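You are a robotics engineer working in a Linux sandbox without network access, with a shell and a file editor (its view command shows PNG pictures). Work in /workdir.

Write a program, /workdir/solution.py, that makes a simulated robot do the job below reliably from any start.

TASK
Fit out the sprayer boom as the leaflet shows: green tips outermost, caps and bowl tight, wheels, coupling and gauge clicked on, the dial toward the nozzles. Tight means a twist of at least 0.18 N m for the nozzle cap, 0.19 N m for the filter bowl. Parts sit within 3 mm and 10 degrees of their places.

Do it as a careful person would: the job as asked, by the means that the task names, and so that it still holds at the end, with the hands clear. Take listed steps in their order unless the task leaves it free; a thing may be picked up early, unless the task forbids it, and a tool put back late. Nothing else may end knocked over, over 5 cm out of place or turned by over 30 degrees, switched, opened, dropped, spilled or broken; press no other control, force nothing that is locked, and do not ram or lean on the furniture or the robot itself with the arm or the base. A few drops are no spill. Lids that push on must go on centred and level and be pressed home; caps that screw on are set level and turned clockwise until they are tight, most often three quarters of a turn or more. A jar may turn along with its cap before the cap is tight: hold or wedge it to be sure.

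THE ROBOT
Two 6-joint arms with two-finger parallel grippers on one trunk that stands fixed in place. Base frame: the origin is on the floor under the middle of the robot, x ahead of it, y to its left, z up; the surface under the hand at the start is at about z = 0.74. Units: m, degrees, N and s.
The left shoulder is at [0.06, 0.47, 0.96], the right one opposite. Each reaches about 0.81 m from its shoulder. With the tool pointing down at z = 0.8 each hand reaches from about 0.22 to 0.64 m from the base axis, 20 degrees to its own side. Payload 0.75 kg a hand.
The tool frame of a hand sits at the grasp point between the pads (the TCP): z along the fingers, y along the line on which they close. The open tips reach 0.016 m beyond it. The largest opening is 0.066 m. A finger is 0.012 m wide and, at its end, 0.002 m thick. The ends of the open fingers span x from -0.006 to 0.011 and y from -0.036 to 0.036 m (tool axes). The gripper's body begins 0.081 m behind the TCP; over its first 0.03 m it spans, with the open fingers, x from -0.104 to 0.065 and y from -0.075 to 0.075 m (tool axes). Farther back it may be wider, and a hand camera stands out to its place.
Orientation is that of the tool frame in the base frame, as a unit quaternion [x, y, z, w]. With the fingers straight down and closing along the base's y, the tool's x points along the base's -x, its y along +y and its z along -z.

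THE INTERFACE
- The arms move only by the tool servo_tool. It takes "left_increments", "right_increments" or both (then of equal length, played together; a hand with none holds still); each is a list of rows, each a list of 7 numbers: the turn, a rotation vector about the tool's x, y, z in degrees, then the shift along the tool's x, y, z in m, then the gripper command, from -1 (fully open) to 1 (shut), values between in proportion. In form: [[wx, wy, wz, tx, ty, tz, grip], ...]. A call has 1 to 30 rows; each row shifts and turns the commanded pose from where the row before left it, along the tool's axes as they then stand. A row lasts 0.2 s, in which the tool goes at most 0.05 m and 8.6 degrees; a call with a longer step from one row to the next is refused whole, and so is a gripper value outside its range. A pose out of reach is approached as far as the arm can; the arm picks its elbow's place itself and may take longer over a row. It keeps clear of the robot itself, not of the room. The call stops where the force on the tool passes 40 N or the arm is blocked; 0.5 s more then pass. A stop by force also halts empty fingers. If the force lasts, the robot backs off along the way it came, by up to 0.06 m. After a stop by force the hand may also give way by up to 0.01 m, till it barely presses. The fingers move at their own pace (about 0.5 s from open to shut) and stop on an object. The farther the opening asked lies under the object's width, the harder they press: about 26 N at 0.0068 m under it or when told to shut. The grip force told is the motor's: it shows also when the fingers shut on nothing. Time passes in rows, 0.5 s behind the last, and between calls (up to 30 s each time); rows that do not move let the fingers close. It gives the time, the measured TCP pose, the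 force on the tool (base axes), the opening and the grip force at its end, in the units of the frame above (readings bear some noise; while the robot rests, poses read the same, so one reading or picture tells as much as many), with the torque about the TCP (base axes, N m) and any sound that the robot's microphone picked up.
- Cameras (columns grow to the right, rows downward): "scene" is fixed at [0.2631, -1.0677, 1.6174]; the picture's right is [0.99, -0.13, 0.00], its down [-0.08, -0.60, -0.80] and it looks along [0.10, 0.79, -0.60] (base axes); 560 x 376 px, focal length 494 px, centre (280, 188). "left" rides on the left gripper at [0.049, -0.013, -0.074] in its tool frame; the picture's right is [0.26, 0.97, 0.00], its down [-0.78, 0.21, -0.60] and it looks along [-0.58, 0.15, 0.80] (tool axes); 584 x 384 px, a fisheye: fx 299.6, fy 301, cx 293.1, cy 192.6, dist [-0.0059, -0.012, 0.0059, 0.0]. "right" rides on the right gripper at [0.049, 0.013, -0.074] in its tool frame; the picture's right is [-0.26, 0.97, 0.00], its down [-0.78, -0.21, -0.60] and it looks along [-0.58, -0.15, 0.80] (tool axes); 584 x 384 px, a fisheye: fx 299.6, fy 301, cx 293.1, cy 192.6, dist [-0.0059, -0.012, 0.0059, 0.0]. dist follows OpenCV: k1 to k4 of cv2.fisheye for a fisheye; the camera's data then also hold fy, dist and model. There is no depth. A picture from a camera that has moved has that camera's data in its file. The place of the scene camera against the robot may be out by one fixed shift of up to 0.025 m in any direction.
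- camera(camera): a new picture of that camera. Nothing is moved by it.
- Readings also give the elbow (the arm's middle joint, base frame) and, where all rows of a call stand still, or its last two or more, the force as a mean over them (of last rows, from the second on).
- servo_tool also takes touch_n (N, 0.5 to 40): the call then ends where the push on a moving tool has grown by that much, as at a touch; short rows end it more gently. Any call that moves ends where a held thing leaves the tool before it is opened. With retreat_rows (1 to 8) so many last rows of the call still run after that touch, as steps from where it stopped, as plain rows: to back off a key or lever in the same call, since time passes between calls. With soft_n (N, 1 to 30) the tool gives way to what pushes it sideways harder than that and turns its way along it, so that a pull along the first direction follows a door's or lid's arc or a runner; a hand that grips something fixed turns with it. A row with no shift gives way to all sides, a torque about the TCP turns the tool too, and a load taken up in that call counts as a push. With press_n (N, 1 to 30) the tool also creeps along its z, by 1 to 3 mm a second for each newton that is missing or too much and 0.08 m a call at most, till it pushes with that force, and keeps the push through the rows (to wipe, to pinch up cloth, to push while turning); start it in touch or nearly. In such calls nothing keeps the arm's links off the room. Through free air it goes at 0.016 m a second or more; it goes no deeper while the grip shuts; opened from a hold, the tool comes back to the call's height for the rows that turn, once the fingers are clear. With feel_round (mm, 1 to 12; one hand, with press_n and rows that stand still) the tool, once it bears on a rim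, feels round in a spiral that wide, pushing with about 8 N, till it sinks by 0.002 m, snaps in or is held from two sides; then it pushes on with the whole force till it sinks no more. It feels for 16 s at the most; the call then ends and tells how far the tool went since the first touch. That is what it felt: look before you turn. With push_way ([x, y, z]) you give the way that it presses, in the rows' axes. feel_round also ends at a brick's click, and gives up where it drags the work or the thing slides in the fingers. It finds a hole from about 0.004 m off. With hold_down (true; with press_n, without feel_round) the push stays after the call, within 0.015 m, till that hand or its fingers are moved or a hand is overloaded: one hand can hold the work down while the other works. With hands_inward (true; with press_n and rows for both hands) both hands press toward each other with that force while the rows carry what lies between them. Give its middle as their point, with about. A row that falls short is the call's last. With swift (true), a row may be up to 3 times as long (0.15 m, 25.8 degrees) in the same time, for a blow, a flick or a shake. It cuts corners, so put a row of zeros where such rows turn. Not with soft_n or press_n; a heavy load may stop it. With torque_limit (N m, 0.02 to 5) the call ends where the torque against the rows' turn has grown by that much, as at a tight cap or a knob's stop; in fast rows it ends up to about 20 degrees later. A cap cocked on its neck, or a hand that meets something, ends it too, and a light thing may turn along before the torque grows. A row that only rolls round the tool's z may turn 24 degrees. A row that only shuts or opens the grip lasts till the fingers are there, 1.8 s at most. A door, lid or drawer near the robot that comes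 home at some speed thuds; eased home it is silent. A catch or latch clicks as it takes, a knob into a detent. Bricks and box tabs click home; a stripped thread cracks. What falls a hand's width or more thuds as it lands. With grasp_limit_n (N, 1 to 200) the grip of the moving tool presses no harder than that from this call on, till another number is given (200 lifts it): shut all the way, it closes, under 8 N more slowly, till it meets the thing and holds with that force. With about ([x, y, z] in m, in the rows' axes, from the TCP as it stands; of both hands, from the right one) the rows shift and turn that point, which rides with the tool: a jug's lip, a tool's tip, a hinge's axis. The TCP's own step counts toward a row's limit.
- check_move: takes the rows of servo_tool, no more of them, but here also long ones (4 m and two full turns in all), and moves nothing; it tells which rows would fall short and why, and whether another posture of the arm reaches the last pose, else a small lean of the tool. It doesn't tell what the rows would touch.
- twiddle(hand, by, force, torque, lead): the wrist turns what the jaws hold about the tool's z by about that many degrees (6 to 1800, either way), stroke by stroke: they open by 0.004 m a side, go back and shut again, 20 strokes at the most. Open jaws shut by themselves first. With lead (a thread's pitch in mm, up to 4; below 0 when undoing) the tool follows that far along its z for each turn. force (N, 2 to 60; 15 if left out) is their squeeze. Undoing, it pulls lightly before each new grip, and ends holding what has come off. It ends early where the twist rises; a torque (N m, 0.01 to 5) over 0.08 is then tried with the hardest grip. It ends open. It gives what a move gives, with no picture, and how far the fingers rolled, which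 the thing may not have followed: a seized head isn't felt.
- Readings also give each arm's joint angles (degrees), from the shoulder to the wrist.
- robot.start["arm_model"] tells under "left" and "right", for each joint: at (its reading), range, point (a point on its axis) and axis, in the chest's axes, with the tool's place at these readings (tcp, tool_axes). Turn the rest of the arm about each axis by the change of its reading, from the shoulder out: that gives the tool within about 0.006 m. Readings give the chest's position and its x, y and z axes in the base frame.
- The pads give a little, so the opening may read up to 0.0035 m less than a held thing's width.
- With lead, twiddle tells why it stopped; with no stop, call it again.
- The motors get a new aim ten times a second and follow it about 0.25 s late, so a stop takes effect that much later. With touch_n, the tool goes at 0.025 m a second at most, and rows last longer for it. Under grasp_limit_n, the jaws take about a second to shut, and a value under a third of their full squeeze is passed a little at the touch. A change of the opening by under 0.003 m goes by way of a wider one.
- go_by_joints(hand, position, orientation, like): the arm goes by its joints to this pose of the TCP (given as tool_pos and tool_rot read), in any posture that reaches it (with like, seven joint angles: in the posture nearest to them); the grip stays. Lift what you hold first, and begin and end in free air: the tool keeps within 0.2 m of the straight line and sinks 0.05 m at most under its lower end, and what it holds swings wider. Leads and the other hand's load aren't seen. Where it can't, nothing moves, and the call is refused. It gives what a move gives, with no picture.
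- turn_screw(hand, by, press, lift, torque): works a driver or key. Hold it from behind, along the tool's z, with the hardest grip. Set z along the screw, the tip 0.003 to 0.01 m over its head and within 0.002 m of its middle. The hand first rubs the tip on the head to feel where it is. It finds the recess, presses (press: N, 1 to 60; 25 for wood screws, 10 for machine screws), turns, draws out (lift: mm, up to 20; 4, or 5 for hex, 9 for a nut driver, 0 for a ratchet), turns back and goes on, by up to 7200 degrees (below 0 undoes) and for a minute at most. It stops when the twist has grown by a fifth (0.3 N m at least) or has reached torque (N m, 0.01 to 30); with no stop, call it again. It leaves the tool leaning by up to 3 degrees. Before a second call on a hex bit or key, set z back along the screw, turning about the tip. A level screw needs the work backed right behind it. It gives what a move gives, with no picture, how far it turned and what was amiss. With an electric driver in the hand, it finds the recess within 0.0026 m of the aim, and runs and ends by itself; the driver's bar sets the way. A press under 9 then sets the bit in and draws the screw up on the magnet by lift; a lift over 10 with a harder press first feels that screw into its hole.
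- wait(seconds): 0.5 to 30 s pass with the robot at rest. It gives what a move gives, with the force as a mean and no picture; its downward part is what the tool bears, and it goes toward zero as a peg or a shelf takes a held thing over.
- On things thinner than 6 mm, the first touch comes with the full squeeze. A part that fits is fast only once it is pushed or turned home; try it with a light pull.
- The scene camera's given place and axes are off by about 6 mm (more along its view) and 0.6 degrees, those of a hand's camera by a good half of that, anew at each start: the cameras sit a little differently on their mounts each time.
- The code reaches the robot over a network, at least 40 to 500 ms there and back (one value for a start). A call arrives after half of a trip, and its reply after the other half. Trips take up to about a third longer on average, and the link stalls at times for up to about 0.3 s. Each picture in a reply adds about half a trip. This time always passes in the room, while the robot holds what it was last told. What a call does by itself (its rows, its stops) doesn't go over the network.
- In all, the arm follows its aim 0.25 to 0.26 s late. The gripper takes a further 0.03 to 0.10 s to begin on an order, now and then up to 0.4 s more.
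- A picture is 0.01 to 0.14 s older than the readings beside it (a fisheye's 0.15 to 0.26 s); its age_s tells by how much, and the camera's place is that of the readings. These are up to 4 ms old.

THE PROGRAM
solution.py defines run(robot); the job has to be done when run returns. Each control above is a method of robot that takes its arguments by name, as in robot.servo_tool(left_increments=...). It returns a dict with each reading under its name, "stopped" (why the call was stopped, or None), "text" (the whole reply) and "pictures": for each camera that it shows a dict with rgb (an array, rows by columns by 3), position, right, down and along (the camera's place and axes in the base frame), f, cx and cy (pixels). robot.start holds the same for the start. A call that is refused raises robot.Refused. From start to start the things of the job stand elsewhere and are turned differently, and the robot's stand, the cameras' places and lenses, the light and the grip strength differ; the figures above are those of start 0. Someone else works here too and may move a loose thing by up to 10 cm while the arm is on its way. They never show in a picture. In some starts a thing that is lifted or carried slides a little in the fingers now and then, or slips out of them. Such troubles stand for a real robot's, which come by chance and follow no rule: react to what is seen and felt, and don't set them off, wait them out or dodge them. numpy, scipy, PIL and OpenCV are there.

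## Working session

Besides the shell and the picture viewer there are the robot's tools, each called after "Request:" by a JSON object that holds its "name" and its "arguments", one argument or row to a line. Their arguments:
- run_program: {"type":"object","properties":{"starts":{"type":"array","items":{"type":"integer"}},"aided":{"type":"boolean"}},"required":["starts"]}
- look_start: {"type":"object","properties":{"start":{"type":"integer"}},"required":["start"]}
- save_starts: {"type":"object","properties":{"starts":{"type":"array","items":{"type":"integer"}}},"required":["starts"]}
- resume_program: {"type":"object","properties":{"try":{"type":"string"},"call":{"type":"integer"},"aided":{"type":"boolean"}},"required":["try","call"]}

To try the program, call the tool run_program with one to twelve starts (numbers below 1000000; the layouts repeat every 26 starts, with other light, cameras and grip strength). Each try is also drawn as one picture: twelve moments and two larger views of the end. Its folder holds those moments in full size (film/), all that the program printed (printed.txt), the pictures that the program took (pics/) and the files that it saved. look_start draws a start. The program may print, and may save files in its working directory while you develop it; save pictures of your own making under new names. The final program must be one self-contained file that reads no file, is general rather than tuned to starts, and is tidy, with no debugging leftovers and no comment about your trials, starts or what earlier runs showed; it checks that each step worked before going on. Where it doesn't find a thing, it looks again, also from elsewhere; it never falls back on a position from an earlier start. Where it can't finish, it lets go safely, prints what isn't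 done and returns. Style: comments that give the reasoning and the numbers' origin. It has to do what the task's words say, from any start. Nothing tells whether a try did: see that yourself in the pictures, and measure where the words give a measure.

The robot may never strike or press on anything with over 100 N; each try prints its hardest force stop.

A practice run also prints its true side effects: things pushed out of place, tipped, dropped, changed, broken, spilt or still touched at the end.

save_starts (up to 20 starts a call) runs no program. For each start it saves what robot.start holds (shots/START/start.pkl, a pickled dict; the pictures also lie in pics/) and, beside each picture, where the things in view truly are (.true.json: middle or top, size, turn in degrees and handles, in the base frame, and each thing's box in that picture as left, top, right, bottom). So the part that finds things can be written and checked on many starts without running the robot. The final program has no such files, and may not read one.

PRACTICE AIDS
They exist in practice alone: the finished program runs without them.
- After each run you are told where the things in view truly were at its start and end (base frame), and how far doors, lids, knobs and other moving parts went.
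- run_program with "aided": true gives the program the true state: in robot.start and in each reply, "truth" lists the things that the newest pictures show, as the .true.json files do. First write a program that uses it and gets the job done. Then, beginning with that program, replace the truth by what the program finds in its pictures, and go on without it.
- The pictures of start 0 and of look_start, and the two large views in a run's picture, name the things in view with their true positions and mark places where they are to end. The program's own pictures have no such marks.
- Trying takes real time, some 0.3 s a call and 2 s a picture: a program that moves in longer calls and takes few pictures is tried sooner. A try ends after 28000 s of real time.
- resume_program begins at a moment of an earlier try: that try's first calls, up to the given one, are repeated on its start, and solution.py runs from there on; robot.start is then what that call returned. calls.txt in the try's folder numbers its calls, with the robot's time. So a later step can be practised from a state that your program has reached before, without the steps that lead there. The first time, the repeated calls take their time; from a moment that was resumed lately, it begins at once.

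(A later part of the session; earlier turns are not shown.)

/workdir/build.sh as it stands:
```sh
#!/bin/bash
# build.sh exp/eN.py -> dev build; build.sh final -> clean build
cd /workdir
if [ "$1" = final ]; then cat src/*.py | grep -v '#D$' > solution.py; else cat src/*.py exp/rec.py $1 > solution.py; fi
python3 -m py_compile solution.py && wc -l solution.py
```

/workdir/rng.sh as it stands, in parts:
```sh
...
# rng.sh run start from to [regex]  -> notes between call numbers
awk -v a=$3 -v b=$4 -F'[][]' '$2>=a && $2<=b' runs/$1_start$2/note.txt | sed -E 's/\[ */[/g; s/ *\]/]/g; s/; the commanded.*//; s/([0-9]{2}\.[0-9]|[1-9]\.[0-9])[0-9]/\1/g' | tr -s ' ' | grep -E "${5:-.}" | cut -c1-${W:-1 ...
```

Request:
{"name": "run_program", "arguments": {
  "starts": [32,58,84,110,924280,55,81,220,246,183,213,212],
  "aided": true
}}

```text
start 32: the program ran to its end; ended at 270 s after 72 calls; force stops 0; side effects: none; picture: runs/032_start32/film.png
truly, at the start (base frame, m): nozzle strainer middle [0.36, 0.236, 0.754], turned -30.0 degrees; green spray tip middle [0.337, 0.294, 0.751], turned -137.0 degrees; nozzle strainer middle [0.508, 0.457, 0.754], turned 141.0 degrees; red spray tip middle [0.289, 0.35, 0.751], turned 56.0 degrees; nozzle strainer middle [0.3, -0.023, 0.754], turned -68.0 degrees; red spray tip middle [0.308, 0.188, 0.751], turned -117.0 degrees; nozzle strainer middle [0.577, -0.161, 0.754], turned -5.0 degrees; green spray tip middle [0.468, 0.128, 0.751], turned 178.0 degrees; filter screen middle [0.355, -0.319, 0.766], turned 143.0 degrees; nozzle cap middle [0.364, 0.178, 0.749], turned 128.0 degrees; nozzle cap middle [0.295, 0.069, 0.749], turned 118.0 degrees; nozzle cap middle [0.689, 0.213, 0.749], turned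 100.0 degrees; nozzle cap middle [0.611, -0.044, 0.749], turned 132.0 degrees; filter bowl middle [0.33, -0.122, 0.77], turned 17.0 degrees; valve wheel middle [0.356, 0.085, 0.75], turned -103.0 degrees; valve wheel middle [0.437, -0.432, 0.75], turned -144.0 degrees
truly, at the end (base frame, m): nozzle strainer middle [0.36, 0.236, 0.754], turned -30.0 degrees; green spray tip middle [0.337, 0.294, 0.751], turned -137.0 degrees; nozzle strainer middle [0.508, 0.457, 0.754], turned 141.0 degrees; red spray tip middle [0.289, 0.35, 0.751], turned 56.0 degrees; nozzle strainer middle [0.3, -0.023, 0.754], turned -68.0 degrees; red spray tip middle [0.308, 0.188, 0.751], turned -117.0 degrees; nozzle strainer middle [0.577, -0.161, 0.754], turned -5.0 degrees; green spray tip middle [0.468, 0.128, 0.751], turned 178.0 degrees; filter screen middle [0.355, -0.319, 0.766], turned 143.0 degrees; nozzle cap middle [0.364, 0.178, 0.749], turned 128.0 degrees; nozzle cap middle [0.295, 0.069, 0.749], turned 118.0 degrees; nozzle cap middle [0.689, 0.213, 0.749], turned 100.0 degrees; nozzle cap middle [0.593, -0.273, 0.749], turned 175.0 degrees; filter bowl middle [0.33, -0.122, 0.77], turned 17.0 degrees; valve wheel middle [0.356, 0.085, 0.75], turned -103.0 degrees; valve wheel middle [0.437, -0.432, 0.75], turned -144.0 degrees

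start 58: the program ran to its end; ended at 253 s after 69 calls; force stops 0; side effects: none; picture: runs/032_start58/film.png
truly, at the start (base frame, m): nozzle strainer middle [0.36, 0.236, 0.754], turned -30.0 degrees; green spray tip middle [0.337, 0.294, 0.751], turned -137.0 degrees; nozzle strainer middle [0.508, 0.457, 0.754], turned 141.0 degrees; red spray tip middle [0.289, 0.35, 0.751], turned 56.0 degrees; nozzle strainer middle [0.3, -0.023, 0.754], turned -68.0 degrees; red spray tip middle [0.308, 0.188, 0.751], turned -117.0 degrees; nozzle strainer middle [0.577, -0.161, 0.754], turned -5.0 degrees; green spray tip middle [0.468, 0.128, 0.751], turned 178.0 degrees; filter screen middle [0.354, -0.319, 0.766], turned 143.0 degrees; nozzle cap middle [0.364, 0.178, 0.749], turned 128.0 degrees; nozzle cap middle [0.295, 0.069, 0.749], turned 118.0 degrees; nozzle cap middle [0.689, 0.213, 0.749], turned 100.0 degrees; nozzle cap middle [0.611, -0.044, 0.749], turned 132.0 degrees; filter bowl middle [0.33, -0.122, 0.77], turned 17.0 degrees; valve wheel middle [0.356, 0.085, 0.75], turned -103.0 degrees; valve wheel middle [0.436, -0.432, 0.75], turned -144.0 degrees
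truly, at the end (base frame, m): nozzle strainer middle [0.36, 0.236, 0.754], turned -30.0 degrees; green spray tip middle [0.337, 0.294, 0.751], turned -137.0 degrees; nozzle strainer middle [0.508, 0.457, 0.754], turned 141.0 degrees; red spray tip middle [0.289, 0.35, 0.751], turned 56.0 degrees; nozzle strainer middle [0.3, -0.023, 0.754], turned -68.0 degrees; red spray tip middle [0.308, 0.188, 0.751], turned -117.0 degrees; nozzle strainer middle [0.577, -0.161, 0.754], turned -5.0 degrees; green spray tip middle [0.468, 0.128, 0.751], turned 178.0 degrees; filter screen middle [0.354, -0.319, 0.766], turned 143.0 degrees; nozzle cap middle [0.364, 0.178, 0.749], turned 128.0 degrees; nozzle cap middle [0.295, 0.069, 0.749], turned 118.0 degrees; nozzle cap middle [0.689, 0.213, 0.749], turned 100.0 degrees; nozzle cap middle [0.592, -0.274, 0.749], turned 127.0 degrees; filter bowl middle [0.33, -0.122, 0.77], turned 17.0 degrees; valve wheel middle [0.356, 0.085, 0.75], turned -103.0 degrees; valve wheel middle [0.436, -0.432, 0.75], turned -144.0 degrees

start 84: the program ran to its end; ended at 259 s after 68 calls; force stops 0; side effects: none; picture: runs/032_start84/film.png
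truly, at the start (base frame, m): nozzle strainer middle [0.36, 0.236, 0.754], turned -30.0 degrees; green spray tip middle [0.337, 0.294, 0.751], turned -137.0 degrees; nozzle strainer middle [0.508, 0.457, 0.754], turned 141.0 degrees; red spray tip middle [0.289, 0.35, 0.751], turned 56.0 degrees; nozzle strainer middle [0.3, -0.023, 0.754], turned -68.0 degrees; red spray tip middle [0.308, 0.188, 0.751], turned -117.0 degrees; nozzle strainer middle [0.577, -0.161, 0.754], turned -5.0 degrees; green spray tip middle [0.468, 0.128, 0.751], turned 178.0 degrees; filter screen middle [0.355, -0.319, 0.766], turned 143.0 degrees; nozzle cap middle [0.364, 0.178, 0.749], turned 128.0 degrees; nozzle cap middle [0.295, 0.069, 0.749], turned 118.0 degrees; nozzle cap middle [0.689, 0.213, 0.749], turned 100.0 degrees; nozzle cap middle [0.611, -0.044, 0.749], turned 132.0 degrees; filter bowl middle [0.33, -0.122, 0.77], turned 17.0 degrees; valve wheel middle [0.356, 0.085, 0.75], turned -103.0 degrees; valve wheel middle [0.437, -0.432, 0.75], turned -144.0 degrees
truly, at the end (base frame, m): nozzle strainer middle [0.36, 0.236, 0.754], turned -30.0 degrees; green spray tip middle [0.337, 0.294, 0.751], turned -137.0 degrees; nozzle strainer middle [0.508, 0.457, 0.754], turned 141.0 degrees; red spray tip middle [0.289, 0.35, 0.751], turned 56.0 degrees; nozzle strainer middle [0.3, -0.023, 0.754], turned -68.0 degrees; red spray tip middle [0.308, 0.188, 0.751], turned -117.0 degrees; nozzle strainer middle [0.577, -0.161, 0.754], turned -5.0 degrees; green spray tip middle [0.468, 0.128, 0.751], turned 178.0 degrees; filter screen middle [0.355, -0.319, 0.766], turned 143.0 degrees; nozzle cap middle [0.364, 0.178, 0.749], turned 128.0 degrees; nozzle cap middle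 [0.295, 0.069, 0.749], turned 118.0 degrees; nozzle cap middle [0.689, 0.213, 0.749], turned 100.0 degrees; nozzle cap middle [0.596, -0.274, 0.749], turned 171.0 degrees; filter bowl middle [0.33, -0.122, 0.77], turned 17.0 degrees; valve wheel middle [0.356, 0.085, 0.75], turned -103.0 degrees; valve wheel middle [0.437, -0.432, 0.75], turned -144.0 degrees

start 110: the program ran to its end; ended at 248 s after 73 calls; force stops 0; side effects: none; picture: runs/032_start110/film.png
truly, at the start (base frame, m): nozzle strainer middle [0.36, 0.236, 0.754], turned -30.0 degrees; green spray tip middle [0.337, 0.294, 0.751], turned -137.0 degrees; nozzle strainer middle [0.508, 0.457, 0.754], turned 141.0 degrees; red spray tip middle [0.289, 0.35, 0.751], turned 56.0 degrees; nozzle strainer middle [0.3, -0.023, 0.754], turned -68.0 degrees; red spray tip middle [0.308, 0.188, 0.751], turned -117.0 degrees; nozzle strainer middle [0.577, -0.161, 0.754], turned -5.0 degrees; green spray tip middle [0.468, 0.128, 0.751], turned 178.0 degrees; filter screen middle [0.354, -0.319, 0.766], turned 143.0 degrees; nozzle cap middle [0.364, 0.178, 0.749], turned 128.0 degrees; nozzle cap middle [0.295, 0.069, 0.749], turned 118.0 degrees; nozzle cap middle [0.689, 0.213, 0.749], turned 100.0 degrees; nozzle cap middle [0.611, -0.044, 0.749], turned 132.0 degrees; filter bowl middle [0.33, -0.122, 0.77], turned 17.0 degrees; valve wheel middle [0.356, 0.085, 0.75], turned -103.0 degrees; valve wheel middle [0.436, -0.432, 0.75], turned -144.0 degrees
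truly, at the end (base frame, m): nozzle strainer middle [0.36, 0.236, 0.754], turned -30.0 degrees; green spray tip middle [0.337, 0.294, 0.751], turned -137.0 degrees; nozzle strainer middle [0.508, 0.457, 0.754], turned 141.0 degrees; red spray tip middle [0.289, 0.35, 0.751], turned 56.0 degrees; nozzle strainer middle [0.3, -0.023, 0.754], turned -68.0 degrees; red spray tip middle [0.308, 0.188, 0.751], turned -117.0 degrees; nozzle strainer middle [0.577, -0.161, 0.754], turned -5.0 degrees; green spray tip middle [0.468, 0.128, 0.751], turned 178.0 degrees; filter screen middle [0.354, -0.319, 0.766], turned 143.0 degrees; nozzle cap middle [0.364, 0.178, 0.749], turned 128.0 degrees; nozzle cap middle [0.295, 0.069, 0.749], turned 118.0 degrees; nozzle cap middle [0.689, 0.213, 0.749], turned 100.0 degrees; nozzle cap middle [0.593, -0.29, 0.749], turned 152.0 degrees; filter bowl middle [0.33, -0.122, 0.77], turned 17.0 degrees; valve wheel middle [0.356, 0.085, 0.75], turned -103.0 degrees; valve wheel middle [0.436, -0.432, 0.75], turned -144.0 degrees
Setback: the cap is not in the hand as it should be.

start 924280: the program ran to its end; ended at 238 s after 68 calls; force stops 0; side effects: none; picture: runs/032_start924280/film.png
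truly, at the start (base frame, m): nozzle strainer middle [0.36, 0.236, 0.754], turned -30.0 degrees; green spray tip middle [0.337, 0.294, 0.751], turned -137.0 degrees; red spray tip middle [0.289, 0.35, 0.751], turned 56.0 degrees; nozzle strainer middle [0.3, -0.023, 0.754], turned -68.0 degrees; red spray tip middle [0.308, 0.188, 0.751], turned -117.0 degrees; nozzle strainer middle [0.577, -0.161, 0.754], turned -5.0 degrees; green spray tip middle [0.468, 0.128, 0.751], turned 178.0 degrees; filter screen middle [0.355, -0.319, 0.766], turned 143.0 degrees; nozzle cap middle [0.364, 0.178, 0.749], turned 128.0 degrees; nozzle cap middle [0.295, 0.069, 0.749], turned 118.0 degrees; nozzle cap middle [0.689, 0.213, 0.749], turned 100.0 degrees; nozzle cap middle [0.611, -0.044, 0.749], turned 132.0 degrees; filter bowl middle [0.33, -0.122, 0.77], turned 17.0 degrees; valve wheel middle [0.356, 0.085, 0.75], turned -103.0 degrees; valve wheel middle [0.437, -0.432, 0.75], turned -144.0 degrees; pressure gauge middle [0.414, -0.368, 0.778], turned 2.0 degrees
truly, at the end (base frame, m): nozzle strainer middle [0.36, 0.236, 0.754], turned -30.0 degrees; green spray tip middle [0.337, 0.294, 0.751], turned -137.0 degrees; nozzle strainer middle [0.508, 0.457, 0.754], turned 141.0 degrees; red spray tip middle [0.289, 0.35, 0.751], turned 56.0 degrees; nozzle strainer middle [0.3, -0.023, 0.754], turned -68.0 degrees; red spray tip middle [0.308, 0.188, 0.751], turned -117.0 degrees; nozzle strainer middle [0.577, -0.161, 0.754], turned -5.0 degrees; green spray tip middle [0.468, 0.128, 0.751], turned 178.0 degrees; filter screen middle [0.355, -0.319, 0.766], turned 143.0 degrees; nozzle cap middle [0.364, 0.178, 0.749], turned 128.0 degrees; nozzle cap middle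 [0.295, 0.069, 0.749], turned 118.0 degrees; nozzle cap middle [0.689, 0.213, 0.749], turned 100.0 degrees; nozzle cap middle [0.594, -0.275, 0.749], turned 134.0 degrees; filter bowl middle [0.33, -0.122, 0.77], turned 17.0 degrees; valve wheel middle [0.356, 0.085, 0.75], turned -103.0 degrees; valve wheel middle [0.437, -0.432, 0.75], turned -144.0 degrees

start 55: the program ran to its end; ended at 336 s after 102 calls; force stops 0; side effects: none; picture: runs/032_start55/film.png
truly, at the start (base frame, m): nozzle strainer middle [0.29, -0.057, 0.754], turned 45.0 degrees; green spray tip middle [0.402, -0.02, 0.761], turned 106.0 degrees; nozzle strainer middle [0.618, 0.086, 0.754], turned 8.0 degrees; red spray tip middle [0.652, -0.136, 0.751], turned -75.0 degrees; nozzle strainer middle [0.345, 0.114, 0.754], turned 107.0 degrees; red spray tip middle [0.398, 0.245, 0.751], turned 80.0 degrees; nozzle strainer middle [0.372, -0.11, 0.754], turned -74.0 degrees; green spray tip middle [0.282, 0.176, 0.751], turned 18.0 degrees; filter screen middle [0.603, -0.388, 0.766], turned -69.0 degrees; nozzle cap middle [0.362, 0.325, 0.749], turned -60.0 degrees; nozzle cap middle [0.303, -0.114, 0.749], turned 63.0 degrees; nozzle cap middle [0.62, 0.014, 0.749], turned 139.0 degrees; nozzle cap middle [0.593, -0.119, 0.749], turned 27.0 degrees; filter bowl middle [0.454, -0.631, 0.77], turned 6.0 degrees; valve wheel middle [0.43, -0.53, 0.75], turned -61.0 degrees; valve wheel middle [0.374, -0.241, 0.75], turned 66.0 degrees
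truly, at the end (base frame, m): nozzle strainer middle [0.29, -0.057, 0.754], turned 45.0 degrees; green spray tip middle [0.402, -0.02, 0.761], turned 106.0 degrees; nozzle strainer middle [0.561, 0.283, 0.754], turned -53.0 degrees; nozzle strainer middle [0.345, 0.114, 0.754], turned 107.0 degrees; red spray tip middle [0.398, 0.245, 0.751], turned 80.0 degrees; nozzle strainer middle [0.372, -0.11, 0.754], turned -74.0 degrees; green spray tip middle [0.282, 0.176, 0.751], turned 18.0 degrees; filter screen middle [0.603, -0.388, 0.766], turned -69.0 degrees; nozzle cap middle [0.362, 0.325, 0.749], turned -60.0 degrees; nozzle cap middle [0.303, -0.114, 0.749], turned 63.0 degrees; nozzle cap middle [0.381, 0.072, 0.749], turned -141.0 degrees; filter bowl middle [0.454, -0.631, 0.77], turned 6.0 degrees; valve wheel middle [0.43, -0.53, 0.75], turned -61.0 degrees; valve wheel middle [0.374, -0.241, 0.75], turned 66.0 degrees; pressure gauge middle [0.314, -0.403, 0.778], turned -40.0 degrees; hose coupling middle [0.294, -0.226, 0.763], turned -40.0 degrees

start 81: the program ran to its end; ended at 295 s after 97 calls; force stops 0; side effects: none; picture: runs/032_start81/film.png
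truly, at the start (base frame, m): nozzle strainer middle [0.29, -0.057, 0.754], turned 45.0 degrees; green spray tip middle [0.402, -0.02, 0.761], turned 106.0 degrees; nozzle strainer middle [0.618, 0.086, 0.754], turned 8.0 degrees; red spray tip middle [0.652, -0.136, 0.751], turned -75.0 degrees; nozzle strainer middle [0.345, 0.114, 0.754], turned 107.0 degrees; red spray tip middle [0.398, 0.245, 0.751], turned 80.0 degrees; nozzle strainer middle [0.372, -0.11, 0.754], turned -74.0 degrees; green spray tip middle [0.282, 0.176, 0.751], turned 18.0 degrees; filter screen middle [0.603, -0.388, 0.766], turned -69.0 degrees; nozzle cap middle [0.362, 0.325, 0.749], turned -60.0 degrees; nozzle cap middle [0.303, -0.114, 0.749], turned 63.0 degrees; nozzle cap middle [0.62, 0.014, 0.749], turned 139.0 degrees; nozzle cap middle [0.593, -0.119, 0.749], turned 27.0 degrees; filter bowl middle [0.454, -0.631, 0.77], turned 6.0 degrees; valve wheel middle [0.43, -0.53, 0.75], turned -61.0 degrees; valve wheel middle [0.374, -0.241, 0.75], turned 66.0 degrees
truly, at the end (base frame, m): nozzle strainer middle [0.29, -0.057, 0.754], turned 45.0 degrees; green spray tip middle [0.402, -0.02, 0.761], turned 106.0 degrees; nozzle strainer middle [0.562, 0.286, 0.754], turned -52.0 degrees; red spray tip middle [0.652, -0.136, 0.751], turned -75.0 degrees; nozzle strainer middle [0.345, 0.114, 0.754], turned 107.0 degrees; red spray tip middle [0.398, 0.245, 0.751], turned 80.0 degrees; nozzle strainer middle [0.372, -0.11, 0.754], turned -74.0 degrees; green spray tip middle [0.282, 0.176, 0.751], turned 18.0 degrees; filter screen middle [0.603, -0.388, 0.766], turned -69.0 degrees; nozzle cap middle [0.362, 0.325, 0.749], turned -60.0 degrees; nozzle cap middle [0.303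, -0.114, 0.749], turned 63.0 degrees; nozzle cap middle [0.382, 0.076, 0.749], turned -141.0 degrees; nozzle cap middle [0.593, -0.119, 0.749], turned 27.0 degrees; filter bowl middle [0.454, -0.631, 0.77], turned 6.0 degrees; valve wheel middle [0.43, -0.53, 0.75], turned -61.0 degrees; valve wheel middle [0.374, -0.241, 0.75], turned 66.0 degrees

start 220: the program ran to its end; ended at 487 s after 125 calls; force stops 0; side effects: none; picture: runs/032_start220/film.png
truly, at the start (base frame, m): nozzle strainer middle [0.401, 0.369, 0.754], turned 145.0 degrees; green spray tip middle [0.584, 0.018, 0.748], turned -91.0 degrees; nozzle strainer middle [0.637, 0.019, 0.754], turned 3.0 degrees; red spray tip middle [0.601, 0.185, 0.751], turned 110.0 degrees; nozzle strainer middle [0.352, 0.06, 0.754], turned -157.0 degrees; red spray tip middle [0.487, -0.008, 0.761], turned -152.0 degrees; nozzle strainer middle [0.601, 0.111, 0.754], turned -169.0 degrees; green spray tip middle [0.393, 0.304, 0.751], turned -58.0 degrees; filter screen middle [0.629, -0.243, 0.766], turned -154.0 degrees; nozzle cap middle [0.373, 0.17, 0.749], turned -167.0 degrees; nozzle cap middle [0.639, 0.39, 0.749], turned 178.0 degrees; nozzle cap middle [0.333, -0.028, 0.749], turned -172.0 degrees; nozzle cap middle [0.319, -0.128, 0.749], turned -112.0 degrees; filter bowl middle [0.58, -0.357, 0.77], turned -78.0 degrees; valve wheel middle [0.356, -0.227, 0.75], turned -39.0 degrees; valve wheel middle [0.323, -0.388, 0.75], turned 143.0 degrees
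truly, at the end (base frame, m): nozzle strainer middle [0.401, 0.369, 0.754], turned 145.0 degrees; green spray tip middle [0.588, 0.017, 0.748], turned -160.0 degrees; nozzle strainer middle [0.606, 0.265, 0.754], turned -38.0 degrees; red spray tip middle [0.601, 0.185, 0.751], turned 110.0 degrees; nozzle strainer middle [0.352, 0.06, 0.754], turned -157.0 degrees; red spray tip middle [0.307, 0.025, 0.751], turned -130.0 degrees; nozzle strainer middle [0.601, 0.111, 0.754], turned -169.0 degrees; green spray tip middle [0.393, 0.304, 0.751], turned -58.0 degrees; filter screen middle [0.629, -0.243, 0.766], turned -154.0 degrees; nozzle cap middle [0.373, 0.17, 0.749], turned -167.0 degrees; nozzle cap middle [0.639, 0.39, 0.749], turned 178.0 degrees; nozzle cap middle [0.333, -0.028, 0.749], turned -172.0 degrees; nozzle cap middle [0.319, -0.128, 0.749], turned -112.0 degrees; filter bowl middle [0.58, -0.357, 0.77], turned -78.0 degrees; valve wheel middle [0.356, -0.227, 0.75], turned -39.0 degrees; valve wheel middle [0.323, -0.388, 0.75], turned 143.0 degrees
Setback: the left arm was stopped on its way.

start 246: the program ran to its end; ended at 482 s after 137 calls; force stops 0; side effects: none; picture: runs/032_start246/film.png
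truly, at the start (base frame, m): nozzle strainer middle [0.401, 0.369, 0.754], turned 145.0 degrees; green spray tip middle [0.584, 0.018, 0.748], turned -91.0 degrees; nozzle strainer middle [0.637, 0.019, 0.754], turned 3.0 degrees; red spray tip middle [0.601, 0.185, 0.751], turned 110.0 degrees; nozzle strainer middle [0.352, 0.06, 0.754], turned -157.0 degrees; red spray tip middle [0.487, -0.008, 0.761], turned -152.0 degrees; nozzle strainer middle [0.601, 0.111, 0.754], turned -169.0 degrees; green spray tip middle [0.393, 0.304, 0.751], turned -58.0 degrees; filter screen middle [0.629, -0.243, 0.766], turned -154.0 degrees; nozzle cap middle [0.373, 0.17, 0.749], turned -167.0 degrees; nozzle cap middle [0.639, 0.39, 0.749], turned 178.0 degrees; nozzle cap middle [0.333, -0.028, 0.749], turned -172.0 degrees; nozzle cap middle [0.319, -0.128, 0.749], turned -112.0 degrees; filter bowl middle [0.58, -0.357, 0.77], turned -78.0 degrees; valve wheel middle [0.356, -0.227, 0.75], turned -39.0 degrees; valve wheel middle [0.323, -0.388, 0.75], turned 143.0 degrees
truly, at the end (base frame, m): nozzle strainer middle [0.401, 0.369, 0.754], turned 145.0 degrees; green spray tip middle [0.352, 0.114, 0.748], turned 49.0 degrees; nozzle strainer middle [0.61, 0.265, 0.754], turned -57.0 degrees; red spray tip middle [0.601, 0.185, 0.751], turned 110.0 degrees; nozzle strainer middle [0.352, 0.06, 0.754], turned -157.0 degrees; red spray tip middle [0.338, -0.084, 0.751], turned 69.0 degrees; nozzle strainer middle [0.601, 0.111, 0.754], turned -169.0 degrees; green spray tip middle [0.393, 0.304, 0.751], turned -58.0 degrees; filter screen middle [0.629, -0.243, 0.766], turned -154.0 degrees; nozzle cap middle [0.373, 0.17, 0.749], turned -167.0 degrees; nozzle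 cap middle [0.639, 0.39, 0.749], turned 178.0 degrees; nozzle cap middle [0.333, -0.028, 0.749], turned -172.0 degrees; nozzle cap middle [0.319, -0.128, 0.749], turned -112.0 degrees; filter bowl middle [0.58, -0.357, 0.77], turned -78.0 degrees; valve wheel middle [0.356, -0.227, 0.75], turned -39.0 degrees; valve wheel middle [0.323, -0.388, 0.75], turned 143.0 degrees

start 183: the program ran to its end; ended at 441 s after 127 calls; force stops 0; side effects: none; picture: runs/032_start183/film.png
truly, at the start (base frame, m): nozzle strainer middle [0.332, 0.248, 0.754], turned -83.0 degrees; green spray tip middle [0.499, -0.071, 0.761], turned -109.0 degrees; nozzle strainer middle [0.618, 0.125, 0.754], turned 45.0 degrees; red spray tip middle [0.416, 0.136, 0.748], turned -121.0 degrees; nozzle strainer middle [0.489, 0.41, 0.754], turned -81.0 degrees; red spray tip middle [0.606, -0.025, 0.751], turned -60.0 degrees; nozzle strainer middle [0.336, -0.034, 0.754], turned 23.0 degrees; green spray tip middle [0.624, 0.046, 0.751], turned -176.0 degrees; filter screen middle [0.615, -0.236, 0.766], turned 88.0 degrees; nozzle cap middle [0.342, 0.296, 0.749], turned -172.0 degrees; nozzle cap middle [0.375, 0.151, 0.749], turned -84.0 degrees; nozzle cap middle [0.679, 0.144, 0.749], turned 91.0 degrees; nozzle cap middle [0.295, 0.145, 0.749], turned 133.0 degrees; filter bowl middle [0.366, -0.359, 0.77], turned 80.0 degrees; valve wheel middle [0.316, -0.11, 0.75], turned 111.0 degrees; valve wheel middle [0.622, -0.185, 0.75], turned 66.0 degrees
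truly, at the end (base frame, m): nozzle strainer middle [0.332, 0.248, 0.754], turned -83.0 degrees; green spray tip middle [0.359, -0.168, 0.751], turned -9.0 degrees; nozzle strainer middle [0.618, 0.125, 0.754], turned 45.0 degrees; red spray tip middle [0.416, 0.136, 0.748], turned -121.0 degrees; nozzle strainer middle [0.336, -0.034, 0.754], turned 23.0 degrees; green spray tip middle [0.608, 0.265, 0.751], turned 144.0 degrees; filter screen middle [0.615, -0.236, 0.766], turned 88.0 degrees; nozzle cap middle [0.342, 0.296, 0.749], turned -172.0 degrees; nozzle cap middle [0.375, 0.151, 0.749], turned -84.0 degrees; nozzle cap middle [0.679, 0.144, 0.749], turned 91.0 degrees; nozzle cap middle [0.295, 0.145, 0.749], turned 133.0 degrees; filter bowl middle [0.366, -0.359, 0.77], turned 80.0 degrees; valve wheel middle [0.316, -0.11, 0.75], turned 111.0 degrees; valve wheel middle [0.622, -0.185, 0.75], turned 66.0 degrees; pressure gauge middle [0.435, -0.468, 0.778], turned -8.0 degrees; hose coupling middle [0.359, -0.52, 0.763], turned -127.0 degrees

start 213: the program ran to its end; ended at 384 s after 100 calls; force stops 0; side effects: none; picture: runs/032_start213/film.png
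truly, at the start (base frame, m): nozzle strainer middle [0.342, 0.354, 0.754], turned -33.0 degrees; green spray tip middle [0.282, 0.046, 0.751], turned 2.0 degrees; nozzle strainer middle [0.519, 0.465, 0.754], turned -172.0 degrees; red spray tip middle [0.317, 0.418, 0.751], turned -75.0 degrees; nozzle strainer middle [0.61, 0.186, 0.754], turned 44.0 degrees; red spray tip middle [0.632, 0.389, 0.751], turned 151.0 degrees; nozzle strainer middle [0.621, 0.018, 0.754], turned -168.0 degrees; green spray tip middle [0.498, 0.326, 0.748], turned 63.0 degrees; filter screen middle [0.375, -0.412, 0.766], turned -46.0 degrees; nozzle cap middle [0.331, 0.213, 0.749], turned -156.0 degrees; nozzle cap middle [0.357, 0.135, 0.749], turned 136.0 degrees; nozzle cap middle [0.607, 0.323, 0.749], turned -155.0 degrees; nozzle cap middle [0.327, 0.283, 0.749], turned -92.0 degrees; filter bowl middle [0.398, -0.267, 0.77], turned 176.0 degrees; valve wheel middle [0.311, -0.155, 0.75], turned -51.0 degrees; valve wheel middle [0.46, -0.28, 0.75], turned -60.0 degrees
truly, at the end (base frame, m): nozzle strainer middle [0.342, 0.354, 0.754], turned -33.0 degrees; green spray tip middle [0.282, 0.046, 0.751], turned 2.0 degrees; nozzle strainer middle [0.519, 0.465, 0.754], turned -172.0 degrees; red spray tip middle [0.317, 0.418, 0.751], turned -75.0 degrees; nozzle strainer middle [0.61, 0.186, 0.754], turned 44.0 degrees; red spray tip middle [0.632, 0.389, 0.751], turned 151.0 degrees; nozzle strainer middle [0.593, 0.141, 0.754], turned 151.0 degrees; green spray tip middle [0.498, 0.326, 0.748], turned 63.0 degrees; filter screen middle [0.375, -0.412, 0.766], turned -46.0 degrees; nozzle cap middle [0.331, 0.213, 0.749], turned -156.0 degrees; nozzle cap middle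 [0.357, 0.135, 0.749], turned 136.0 degrees; nozzle cap middle [0.607, 0.323, 0.749], turned -155.0 degrees; nozzle cap middle [0.327, 0.283, 0.749], turned -92.0 degrees; filter bowl middle [0.398, -0.267, 0.77], turned 176.0 degrees; valve wheel middle [0.311, -0.155, 0.75], turned -51.0 degrees; valve wheel middle [0.46, -0.28, 0.75], turned -60.0 degrees

start 212: the program ran to its end; ended at 548 s after 156 calls; force stops 0; side effects: none; picture: runs/032_start212/film.png
truly, at the start (base frame, m): nozzle strainer middle [0.354, 0.093, 0.754], turned 105.0 degrees; green spray tip middle [0.388, 0.145, 0.751], turned -81.0 degrees; nozzle strainer middle [0.59, 0.162, 0.754], turned -17.0 degrees; red spray tip middle [0.469, -0.005, 0.761], turned 134.0 degrees; nozzle strainer middle [0.598, 0.208, 0.754], turned 113.0 degrees; red spray tip middle [0.549, 0.049, 0.761], turned -23.0 degrees; green spray tip middle [0.63, 0.092, 0.751], turned 64.0 degrees; filter screen middle [0.294, -0.316, 0.766], turned 106.0 degrees; nozzle cap middle [0.282, 0.057, 0.749], turned 6.0 degrees; nozzle cap middle [0.423, 0.389, 0.749], turned -153.0 degrees; nozzle cap middle [0.369, 0.311, 0.749], turned 150.0 degrees; nozzle cap middle [0.303, 0.126, 0.749], turned -69.0 degrees; filter bowl middle [0.315, -0.171, 0.77], turned -155.0 degrees; valve wheel middle [0.483, -0.346, 0.75], turned 129.0 degrees; valve wheel middle [0.378, -0.371, 0.75], turned 13.0 degrees; pressure gauge middle [0.307, -0.237, 0.778], turned 9.0 degrees
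truly, at the end (base frame, m): nozzle strainer middle [0.354, 0.093, 0.754], turned 105.0 degrees; green spray tip middle [0.388, 0.145, 0.751], turned -81.0 degrees; nozzle strainer middle [0.59, 0.162, 0.754], turned -17.0 degrees; red spray tip middle [0.308, -0.006, 0.751], turned 154.0 degrees; nozzle strainer middle [0.598, 0.208, 0.754], turned 113.0 degrees; red spray tip middle [0.338, 0.042, 0.751], turned 157.0 degrees; nozzle strainer middle [0.597, -0.273, 0.754], turned 165.0 degrees; green spray tip middle [0.592, 0.116, 0.751], turned 25.0 degrees; filter screen middle [0.294, -0.316, 0.766], turned 106.0 degrees; nozzle cap middle [0.282, 0.057, 0.749], turned 6.0 degrees; nozzle cap middle [0.423, 0.389, 0.749], turned -153.0 degrees; nozzle cap middle [0.369, 0.311, 0.749], turned 150.0 degrees; nozzle cap middle [0.303, 0.126, 0.749], turned -69.0 degrees; filter bowl middle [0.315, -0.171, 0.77], turned -155.0 degrees; valve wheel middle [0.483, -0.346, 0.75], turned 129.0 degrees; valve wheel middle [0.378, -0.371, 0.75], turned 13.0 degrees
```

```bash
cd /workdir; for s in 32 58 84 110 924280 55 81 220 246 183 213 212; do echo "== $s"; grep -E " pick | feel | shut |TROUBLE|  held " runs/032_start$s/note.txt | sed -E 's/ +/ /g; s/pinch \[[^]]*\]//; s/dfoot \[[^]]*\]//; s/TRUE \[[^]]*\] z\[[^]]*\]//' | cut -c1-110 | { if [ $s -gt 150 -a $s -lt 1000 ]; then grep -v held; else cat; fi; }; done
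```

```text
== 32
[43] pick cap [ 0.61 -0.04 0.75] right rescue 4.2 pitch 44 lean 44 open 45.81
[48] pick cap [ 0.61 -0.04 0.75] right rescue 4.1 pitch 43 lean 44 open 46.56
[52] pick cap [ 0.61 -0.04 0.75] right rescue 4.0 pitch 43 lean 43 open 45.71
[60] feel 40.2 3.2
[61] shut 39.4 23.3 
[63] held 0.58 w 39.4   drot [-0.01 0.51 0.23]  tilt 0 yaw 132
[65] held 0.52 w 39.4   drot [2.75 2.38 2.03]  tilt 1 yaw 172
== 58
[43] pick cap [ 0.61 -0.04 0.75] right rescue 4.3 pitch 44 lean 44 open 45.83
[48] pick cap [ 0.61 -0.05 0.75] right rescue 3.9 pitch 42 lean 43 open 45.87
[55] feel 29.9 2.3
[56] shut 29.6 19.9 
[58] held 0.41 w 29.6   drot [1.28 0.64 5.47]  tilt 0 yaw 102
[60] held 0.51 w 29.2   drot [16.51 1.34 16.13]  tilt 3 yaw 147
[62] held 0.56 w 29.6   drot [ 1.93 -0.52 0.3 ]  tilt 2 yaw 126
== 84
[43] pick cap [ 0.61 -0.04 0.75] right rescue 4.2 pitch 44 lean 44 open 45.84
[48] pick cap [ 0.61 -0.04 0.75] right rescue 3.9 pitch 42 lean 42 open 45.95
[57] feel 40.3 4.6
[58] shut 39.4 30.1 
[60] held 0.2 w 39.4   drot [-5.66 1.09 -7.93]  tilt 0 yaw 130
[62] held 0.52 w 39.4   drot [ 7.74 -0.3 9.76]  tilt 3 yaw 159
== 110
[43] pick cap [ 0.61 -0.04 0.75] right rescue 4.4 pitch 42 lean 42 open 46.0
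[48] pick cap [ 0.61 -0.04 0.75] right rescue 3.9 pitch 43 lean 44 open 45.73
[58] feel 40.2 3.2
[59] shut 39.2 30.6 
[61] held 0.61 w 39.2   drot [ 0.2 0.28 -0.11]  tilt 1 yaw 132
[63] held 0.52 w 37.0   drot [3.5 1.73 5.98]  tilt 1 yaw 162
[65] TROUBLE the cap is not in the hand as it should be
[67] held 0.55 w 29.7   drot [13.91 1.17 15.72]  tilt 2 yaw 131
== 924280
[43] pick cap [ 0.61 -0.04 0.75] right rescue 4.3 pitch 44 lean 44 open 45.97
[48] pick cap [ 0.61 -0.04 0.75] right rescue 3.9 pitch 41 lean 42 open 45.65
[55] feel 30.0 4.8
[56] shut 29.3 30.8 
[58] held 0.57 w 29.3   drot [18.76 1.87 22.56]  tilt 2 yaw 102
[60] held 0.51 w 29.3   drot [2.07 0.67 1.29]  tilt 3 yaw 132
== 55
[49] pick strainer [0.62 0.08 0.75] left rescue 1.4 pitch 30 lean 31 open 25.99
[54] pick strainer [0.62 0.08 0.75] left rescue 1.4 pitch 30 lean 30 open 25.99
[67] feel 20.0 3.8
[68] shut 19.2 30.3 
[70] held 0.49 w 19.2   drot [-0.48 -0.49 0.27]  tilt 0 yaw 8
[72] held 0.5 w 19.2   drot [ 0.02 0.04 -0.01]  tilt 0 yaw -53
[77] pick cap [0.62 0.01 0.75] left rescue 6.4 pitch 48 lean 48 open 36.01
[81] pick cap [0.62 0.01 0.75] left rescue 5.9 pitch 48 lean 48 open 36.0
[88] feel 30.7 5.7
[89] shut 30.0 30.5 
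[91] held 0.52 w 30.0   drot [-0.07 0.45 -0.31]  tilt 1 yaw 139
[94] held 0.46 w 30.0   drot [-0.44 1.75 0.63]  tilt 1 yaw -142
== 81
[49] pick strainer [0.61 0.08 0.75] left rescue 1.4 pitch 30 lean 30 open 25.99
[62] feel 17.7 6.3
[63] shut 17.3 33.4 
[65] held 0.51 w 17.3   drot [-0.27 0.23 0.15]  tilt 0 yaw 8
[67] held 0.52 w 17.3   drot [-0.49 0.42 0.27]  tilt 1 yaw -52
[73] pick cap [0.62 0.01 0.75] left rescue 6.2 pitch 48 lean 48 open 36.01
[77] pick cap [0.62 0.01 0.75] left rescue 6.0 pitch 47 lean 48 open 35.97
[84] feel 30.6 4.4
[85] shut 29.7 31.7 
[87] held 0.53 w 29.7   drot [-0.77 0.55 -0.17]  tilt 1 yaw 139
[90] held 0.46 w 29.7   drot [-0.91 2.48 1.49]  tilt 2 yaw -142
== 220
[45] pick red tip [ 0.49 -0.01 0.76] right rescue 4.6 pitch 11 lean 11 open 17.36
[56] feel 11.4 4.5
[57] shut 10.3 32.5 
[66] pick strainer [0.64 0.02 0.75] left rescue 5.5 pitch 49 lean 49 open 26.02
[74] pick strainer [0.64 0.02 0.75] left rescue 5.0 pitch 49 lean 49 open 26.03
[79] pick strainer [0.64 0.02 0.75] left rescue 5.7 pitch 48 lean 49 open 26.04
[84] pick strainer [0.64 0.02 0.75] left rescue 4.8 pitch 50 lean 51 open 26.0
[95] feel 20.5 4.2
[96] shut 19.6 30.3 
[107] pick green tip [0.58 0.01 0.75] left rescue 3.8 pitch 44 lean 44 open 16.82
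[111] pick green tip [0.59 0.02 0.75] left rescue 6.4 pitch 118 lean 31 open 24.31
[118] feel 18.5 3.0
[119] shut 17.4 32.5 
[120] TROUBLE the left arm was stopped on its way
== 246
[34] pick red tip [ 0.49 -0.01 0.76] right rescue 4.6 pitch 11 lean 11 open 17.61
[38] pick red tip [ 0.49 -0.01 0.76] right rescue 5.0 pitch 12 lean 12 open 17.63
[46] feel 11.2 12.1
[47] shut 10.5 30.0 
[57] pick strainer [0.64 0.02 0.75] left rescue 5.5 pitch 51 lean 51 open 25.99
[64] pick strainer [0.64 0.02 0.75] left rescue 8.3 pitch 48 lean 48 open 26.04
[75] feel 20.4 4.7
[76] shut 19.7 31.8 
[88] pick green tip [0.58 0.01 0.75] left rescue 4.1 pitch 34 lean 34 open 17.02
[93] pick green tip [0.59 0.02 0.75] left rescue 7.1 pitch 103 lean 38 open 28.62
[103] feel 22.4 2.9
[104] shut 21.4 31.4 
[113] pick green tip [0.35 0.11 0.75] left rescue 0.8 pitch 105 lean 4 open 24.98
[117] pick green tip [0.36 0.11 0.75] left rescue 0.8 pitch 104 lean 3 open 24.98
[124] feel 19.4 2.9
[125] shut 18.4 28.2 
== 183
[43] pick green tip [ 0.5 -0.08 0.76] right rescue 1.9 pitch 24 lean 25 open 16.8
[48] pick green tip [ 0.5 -0.08 0.76] right rescue 2.2 pitch 26 lean 26 open 16.82
[61] feel 11.3 5.1
[62] shut 10.6 25.0 
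[73] pick green tip [0.62 0.04 0.75] left rescue 2.5 pitch 42 lean 42 open 16.82
[78] pick green tip [0.62 0.04 0.75] left rescue 2.4 pitch 41 lean 42 open 16.8
[88] feel 11.3 4.6
[89] shut 10.6 22.1 
[99] pick red tip [ 0.6 -0.03 0.75] right rescue 2.8 pitch 45 lean 44 open 16.8
[104] pick red tip [ 0.6 -0.03 0.75] right rescue 3.0 pitch 44 lean 45 open 16.89
[115] feel 11.5 3.0
[116] shut 10.6 25.1 
== 213
[72] pick strainer [0.62 0.02 0.75] left rescue 3.0 pitch 45 lean 46 open 25.99
[76] pick strainer [0.62 0.02 0.75] left rescue 3.3 pitch 46 lean 46 open 26.03
[80] pick strainer [0.62 0.02 0.75] left rescue 3.2 pitch 45 lean 45 open 26.03
[88] feel 20.6 3.7
[89] shut 19.8 30.5 
== 212
[40] pick red tip [0.56 0.07 0.75] left rescue 4.8 pitch 17 lean 17 open 17.34
[45] pick red tip [0.55 0.05 0.75] left rescue 23.9 pitch 147 lean 33 open 20.68
[49] pick red tip [0.55 0.05 0.76] left rescue 5.9 pitch 25 lean 25 open 16.98
[60] feel 11.2 6.7
[61] shut 10.4 29.9 
[72] pick red tip [ 0.47 -0. 0.76] left rescue 4.3 pitch 11 lean 11 open 17.26
[82] feel 11.5 4.5
[83] shut 10.8 29.3 
[94] pick strainer [ 0.63 -0.03 0.75] right rescue 3.4 pitch 47 lean 47 open 26.03
[101] pick strainer [ 0.62 -0.02 0.75] right rescue 3.5 pitch 46 lean 47 open 26.0
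[116] feel 20.5 5.4
[117] shut 19.8 30.4 
[129] pick green tip [0.63 0.1 0.75] left rescue 1.5 pitch 32 lean 32 open 16.77
[134] pick green tip [0.63 0.1 0.75] left rescue 1.5 pitch 32 lean 32 open 16.8
[143] feel 11.5 3.7
[144] shut 10.4 32.1 
```

```bash
cd /workdir && ./build.sh final && python3 lint.py && diff bak/solution_030.py solution.py; awk 'length>120' solution.py | wc -l; cp solution.py bak/solution_033.py; cp -r src bak/src_033; python3 - <<'E'
import glob,random,os
used={int(p.split('start')[1]) for p in glob.glob('runs/*_start*')}|{int(d) for d in os.listdir('shots') if d.isdigit()}
S=[130641,379153,434053,504065,891918]
while len(S)<11: S.append(random.randrange(1000,1000000))
S.append(random.randrange(100,38000)*26+6)
print(S,[s%26 for s in S],[s for s in S if s in used])
E
```

```text
2358 solution.py
unknown attrs ['Refused', '_replace', 'as_matrix', 'as_rotvec', 'camera', 'cost', 'default_rng', 'end', 'equations', 'from_matrix', 'from_quat', 'from_rotvec', 'normal', 'servo_tool', 'simplices', 'x']
unused []
1446a1447,1448
>         # A pad that misses one of a cap's wings rolls it out of the grip, so a rescue takes a bigger bite of a cap.
>         self.bite = 3 if self.kind is CAP else 1
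1504c1506
<         surely, maybe = (points[between_fingers(points, margin), 1] for margin in (-2 * MM, 1.5 * MM))
---
>         surely, maybe = (points[between_fingers(points, margin), 1] for margin in (-(1 + self.bite) * MM, 1.5 * MM))
1508c1510
<         unsure = (np.ptp(maybe) - np.ptp(surely)) / MM + (aside / (3 * MM)) ** 2 + 2 * MM / depth
---
>         unsure = (np.ptp(maybe) - np.ptp(surely)) / MM + (aside / (3 * MM)) ** 2 + self.bite ** 2 * 2 * MM / depth
1523c1525
<         steps = np.array([7 * DEG, 7 * DEG, 10 * DEG, 0.2 * self.kind.height, 2.5 * MM, 2.5 * MM])
---
>         steps = np.array([7 * DEG, 7 * DEG, 10 * DEG, 0.2 * self.kind.height, 2.5 * MM, self.bite * 2.5 * MM])
1826c1828
<         if self.width and not self.thing.standing:      # feel first: a hard grip on a rim would shoot the part away
---
>         if not (self.width and self.thing.standing):    # feel first: a hard grip on a rim would shoot the part away
1828c1830,1831
<             self.check()
---
>             if self.width:
>                 self.check()
0
[130641, 379153, 434053, 504065, 891918, 660607, 980571, 799512, 197256, 695471, 273070, 433426] [17, 21, 9, 3, 14, 25, 7, 12, 20, 23, 18, 6] []
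```

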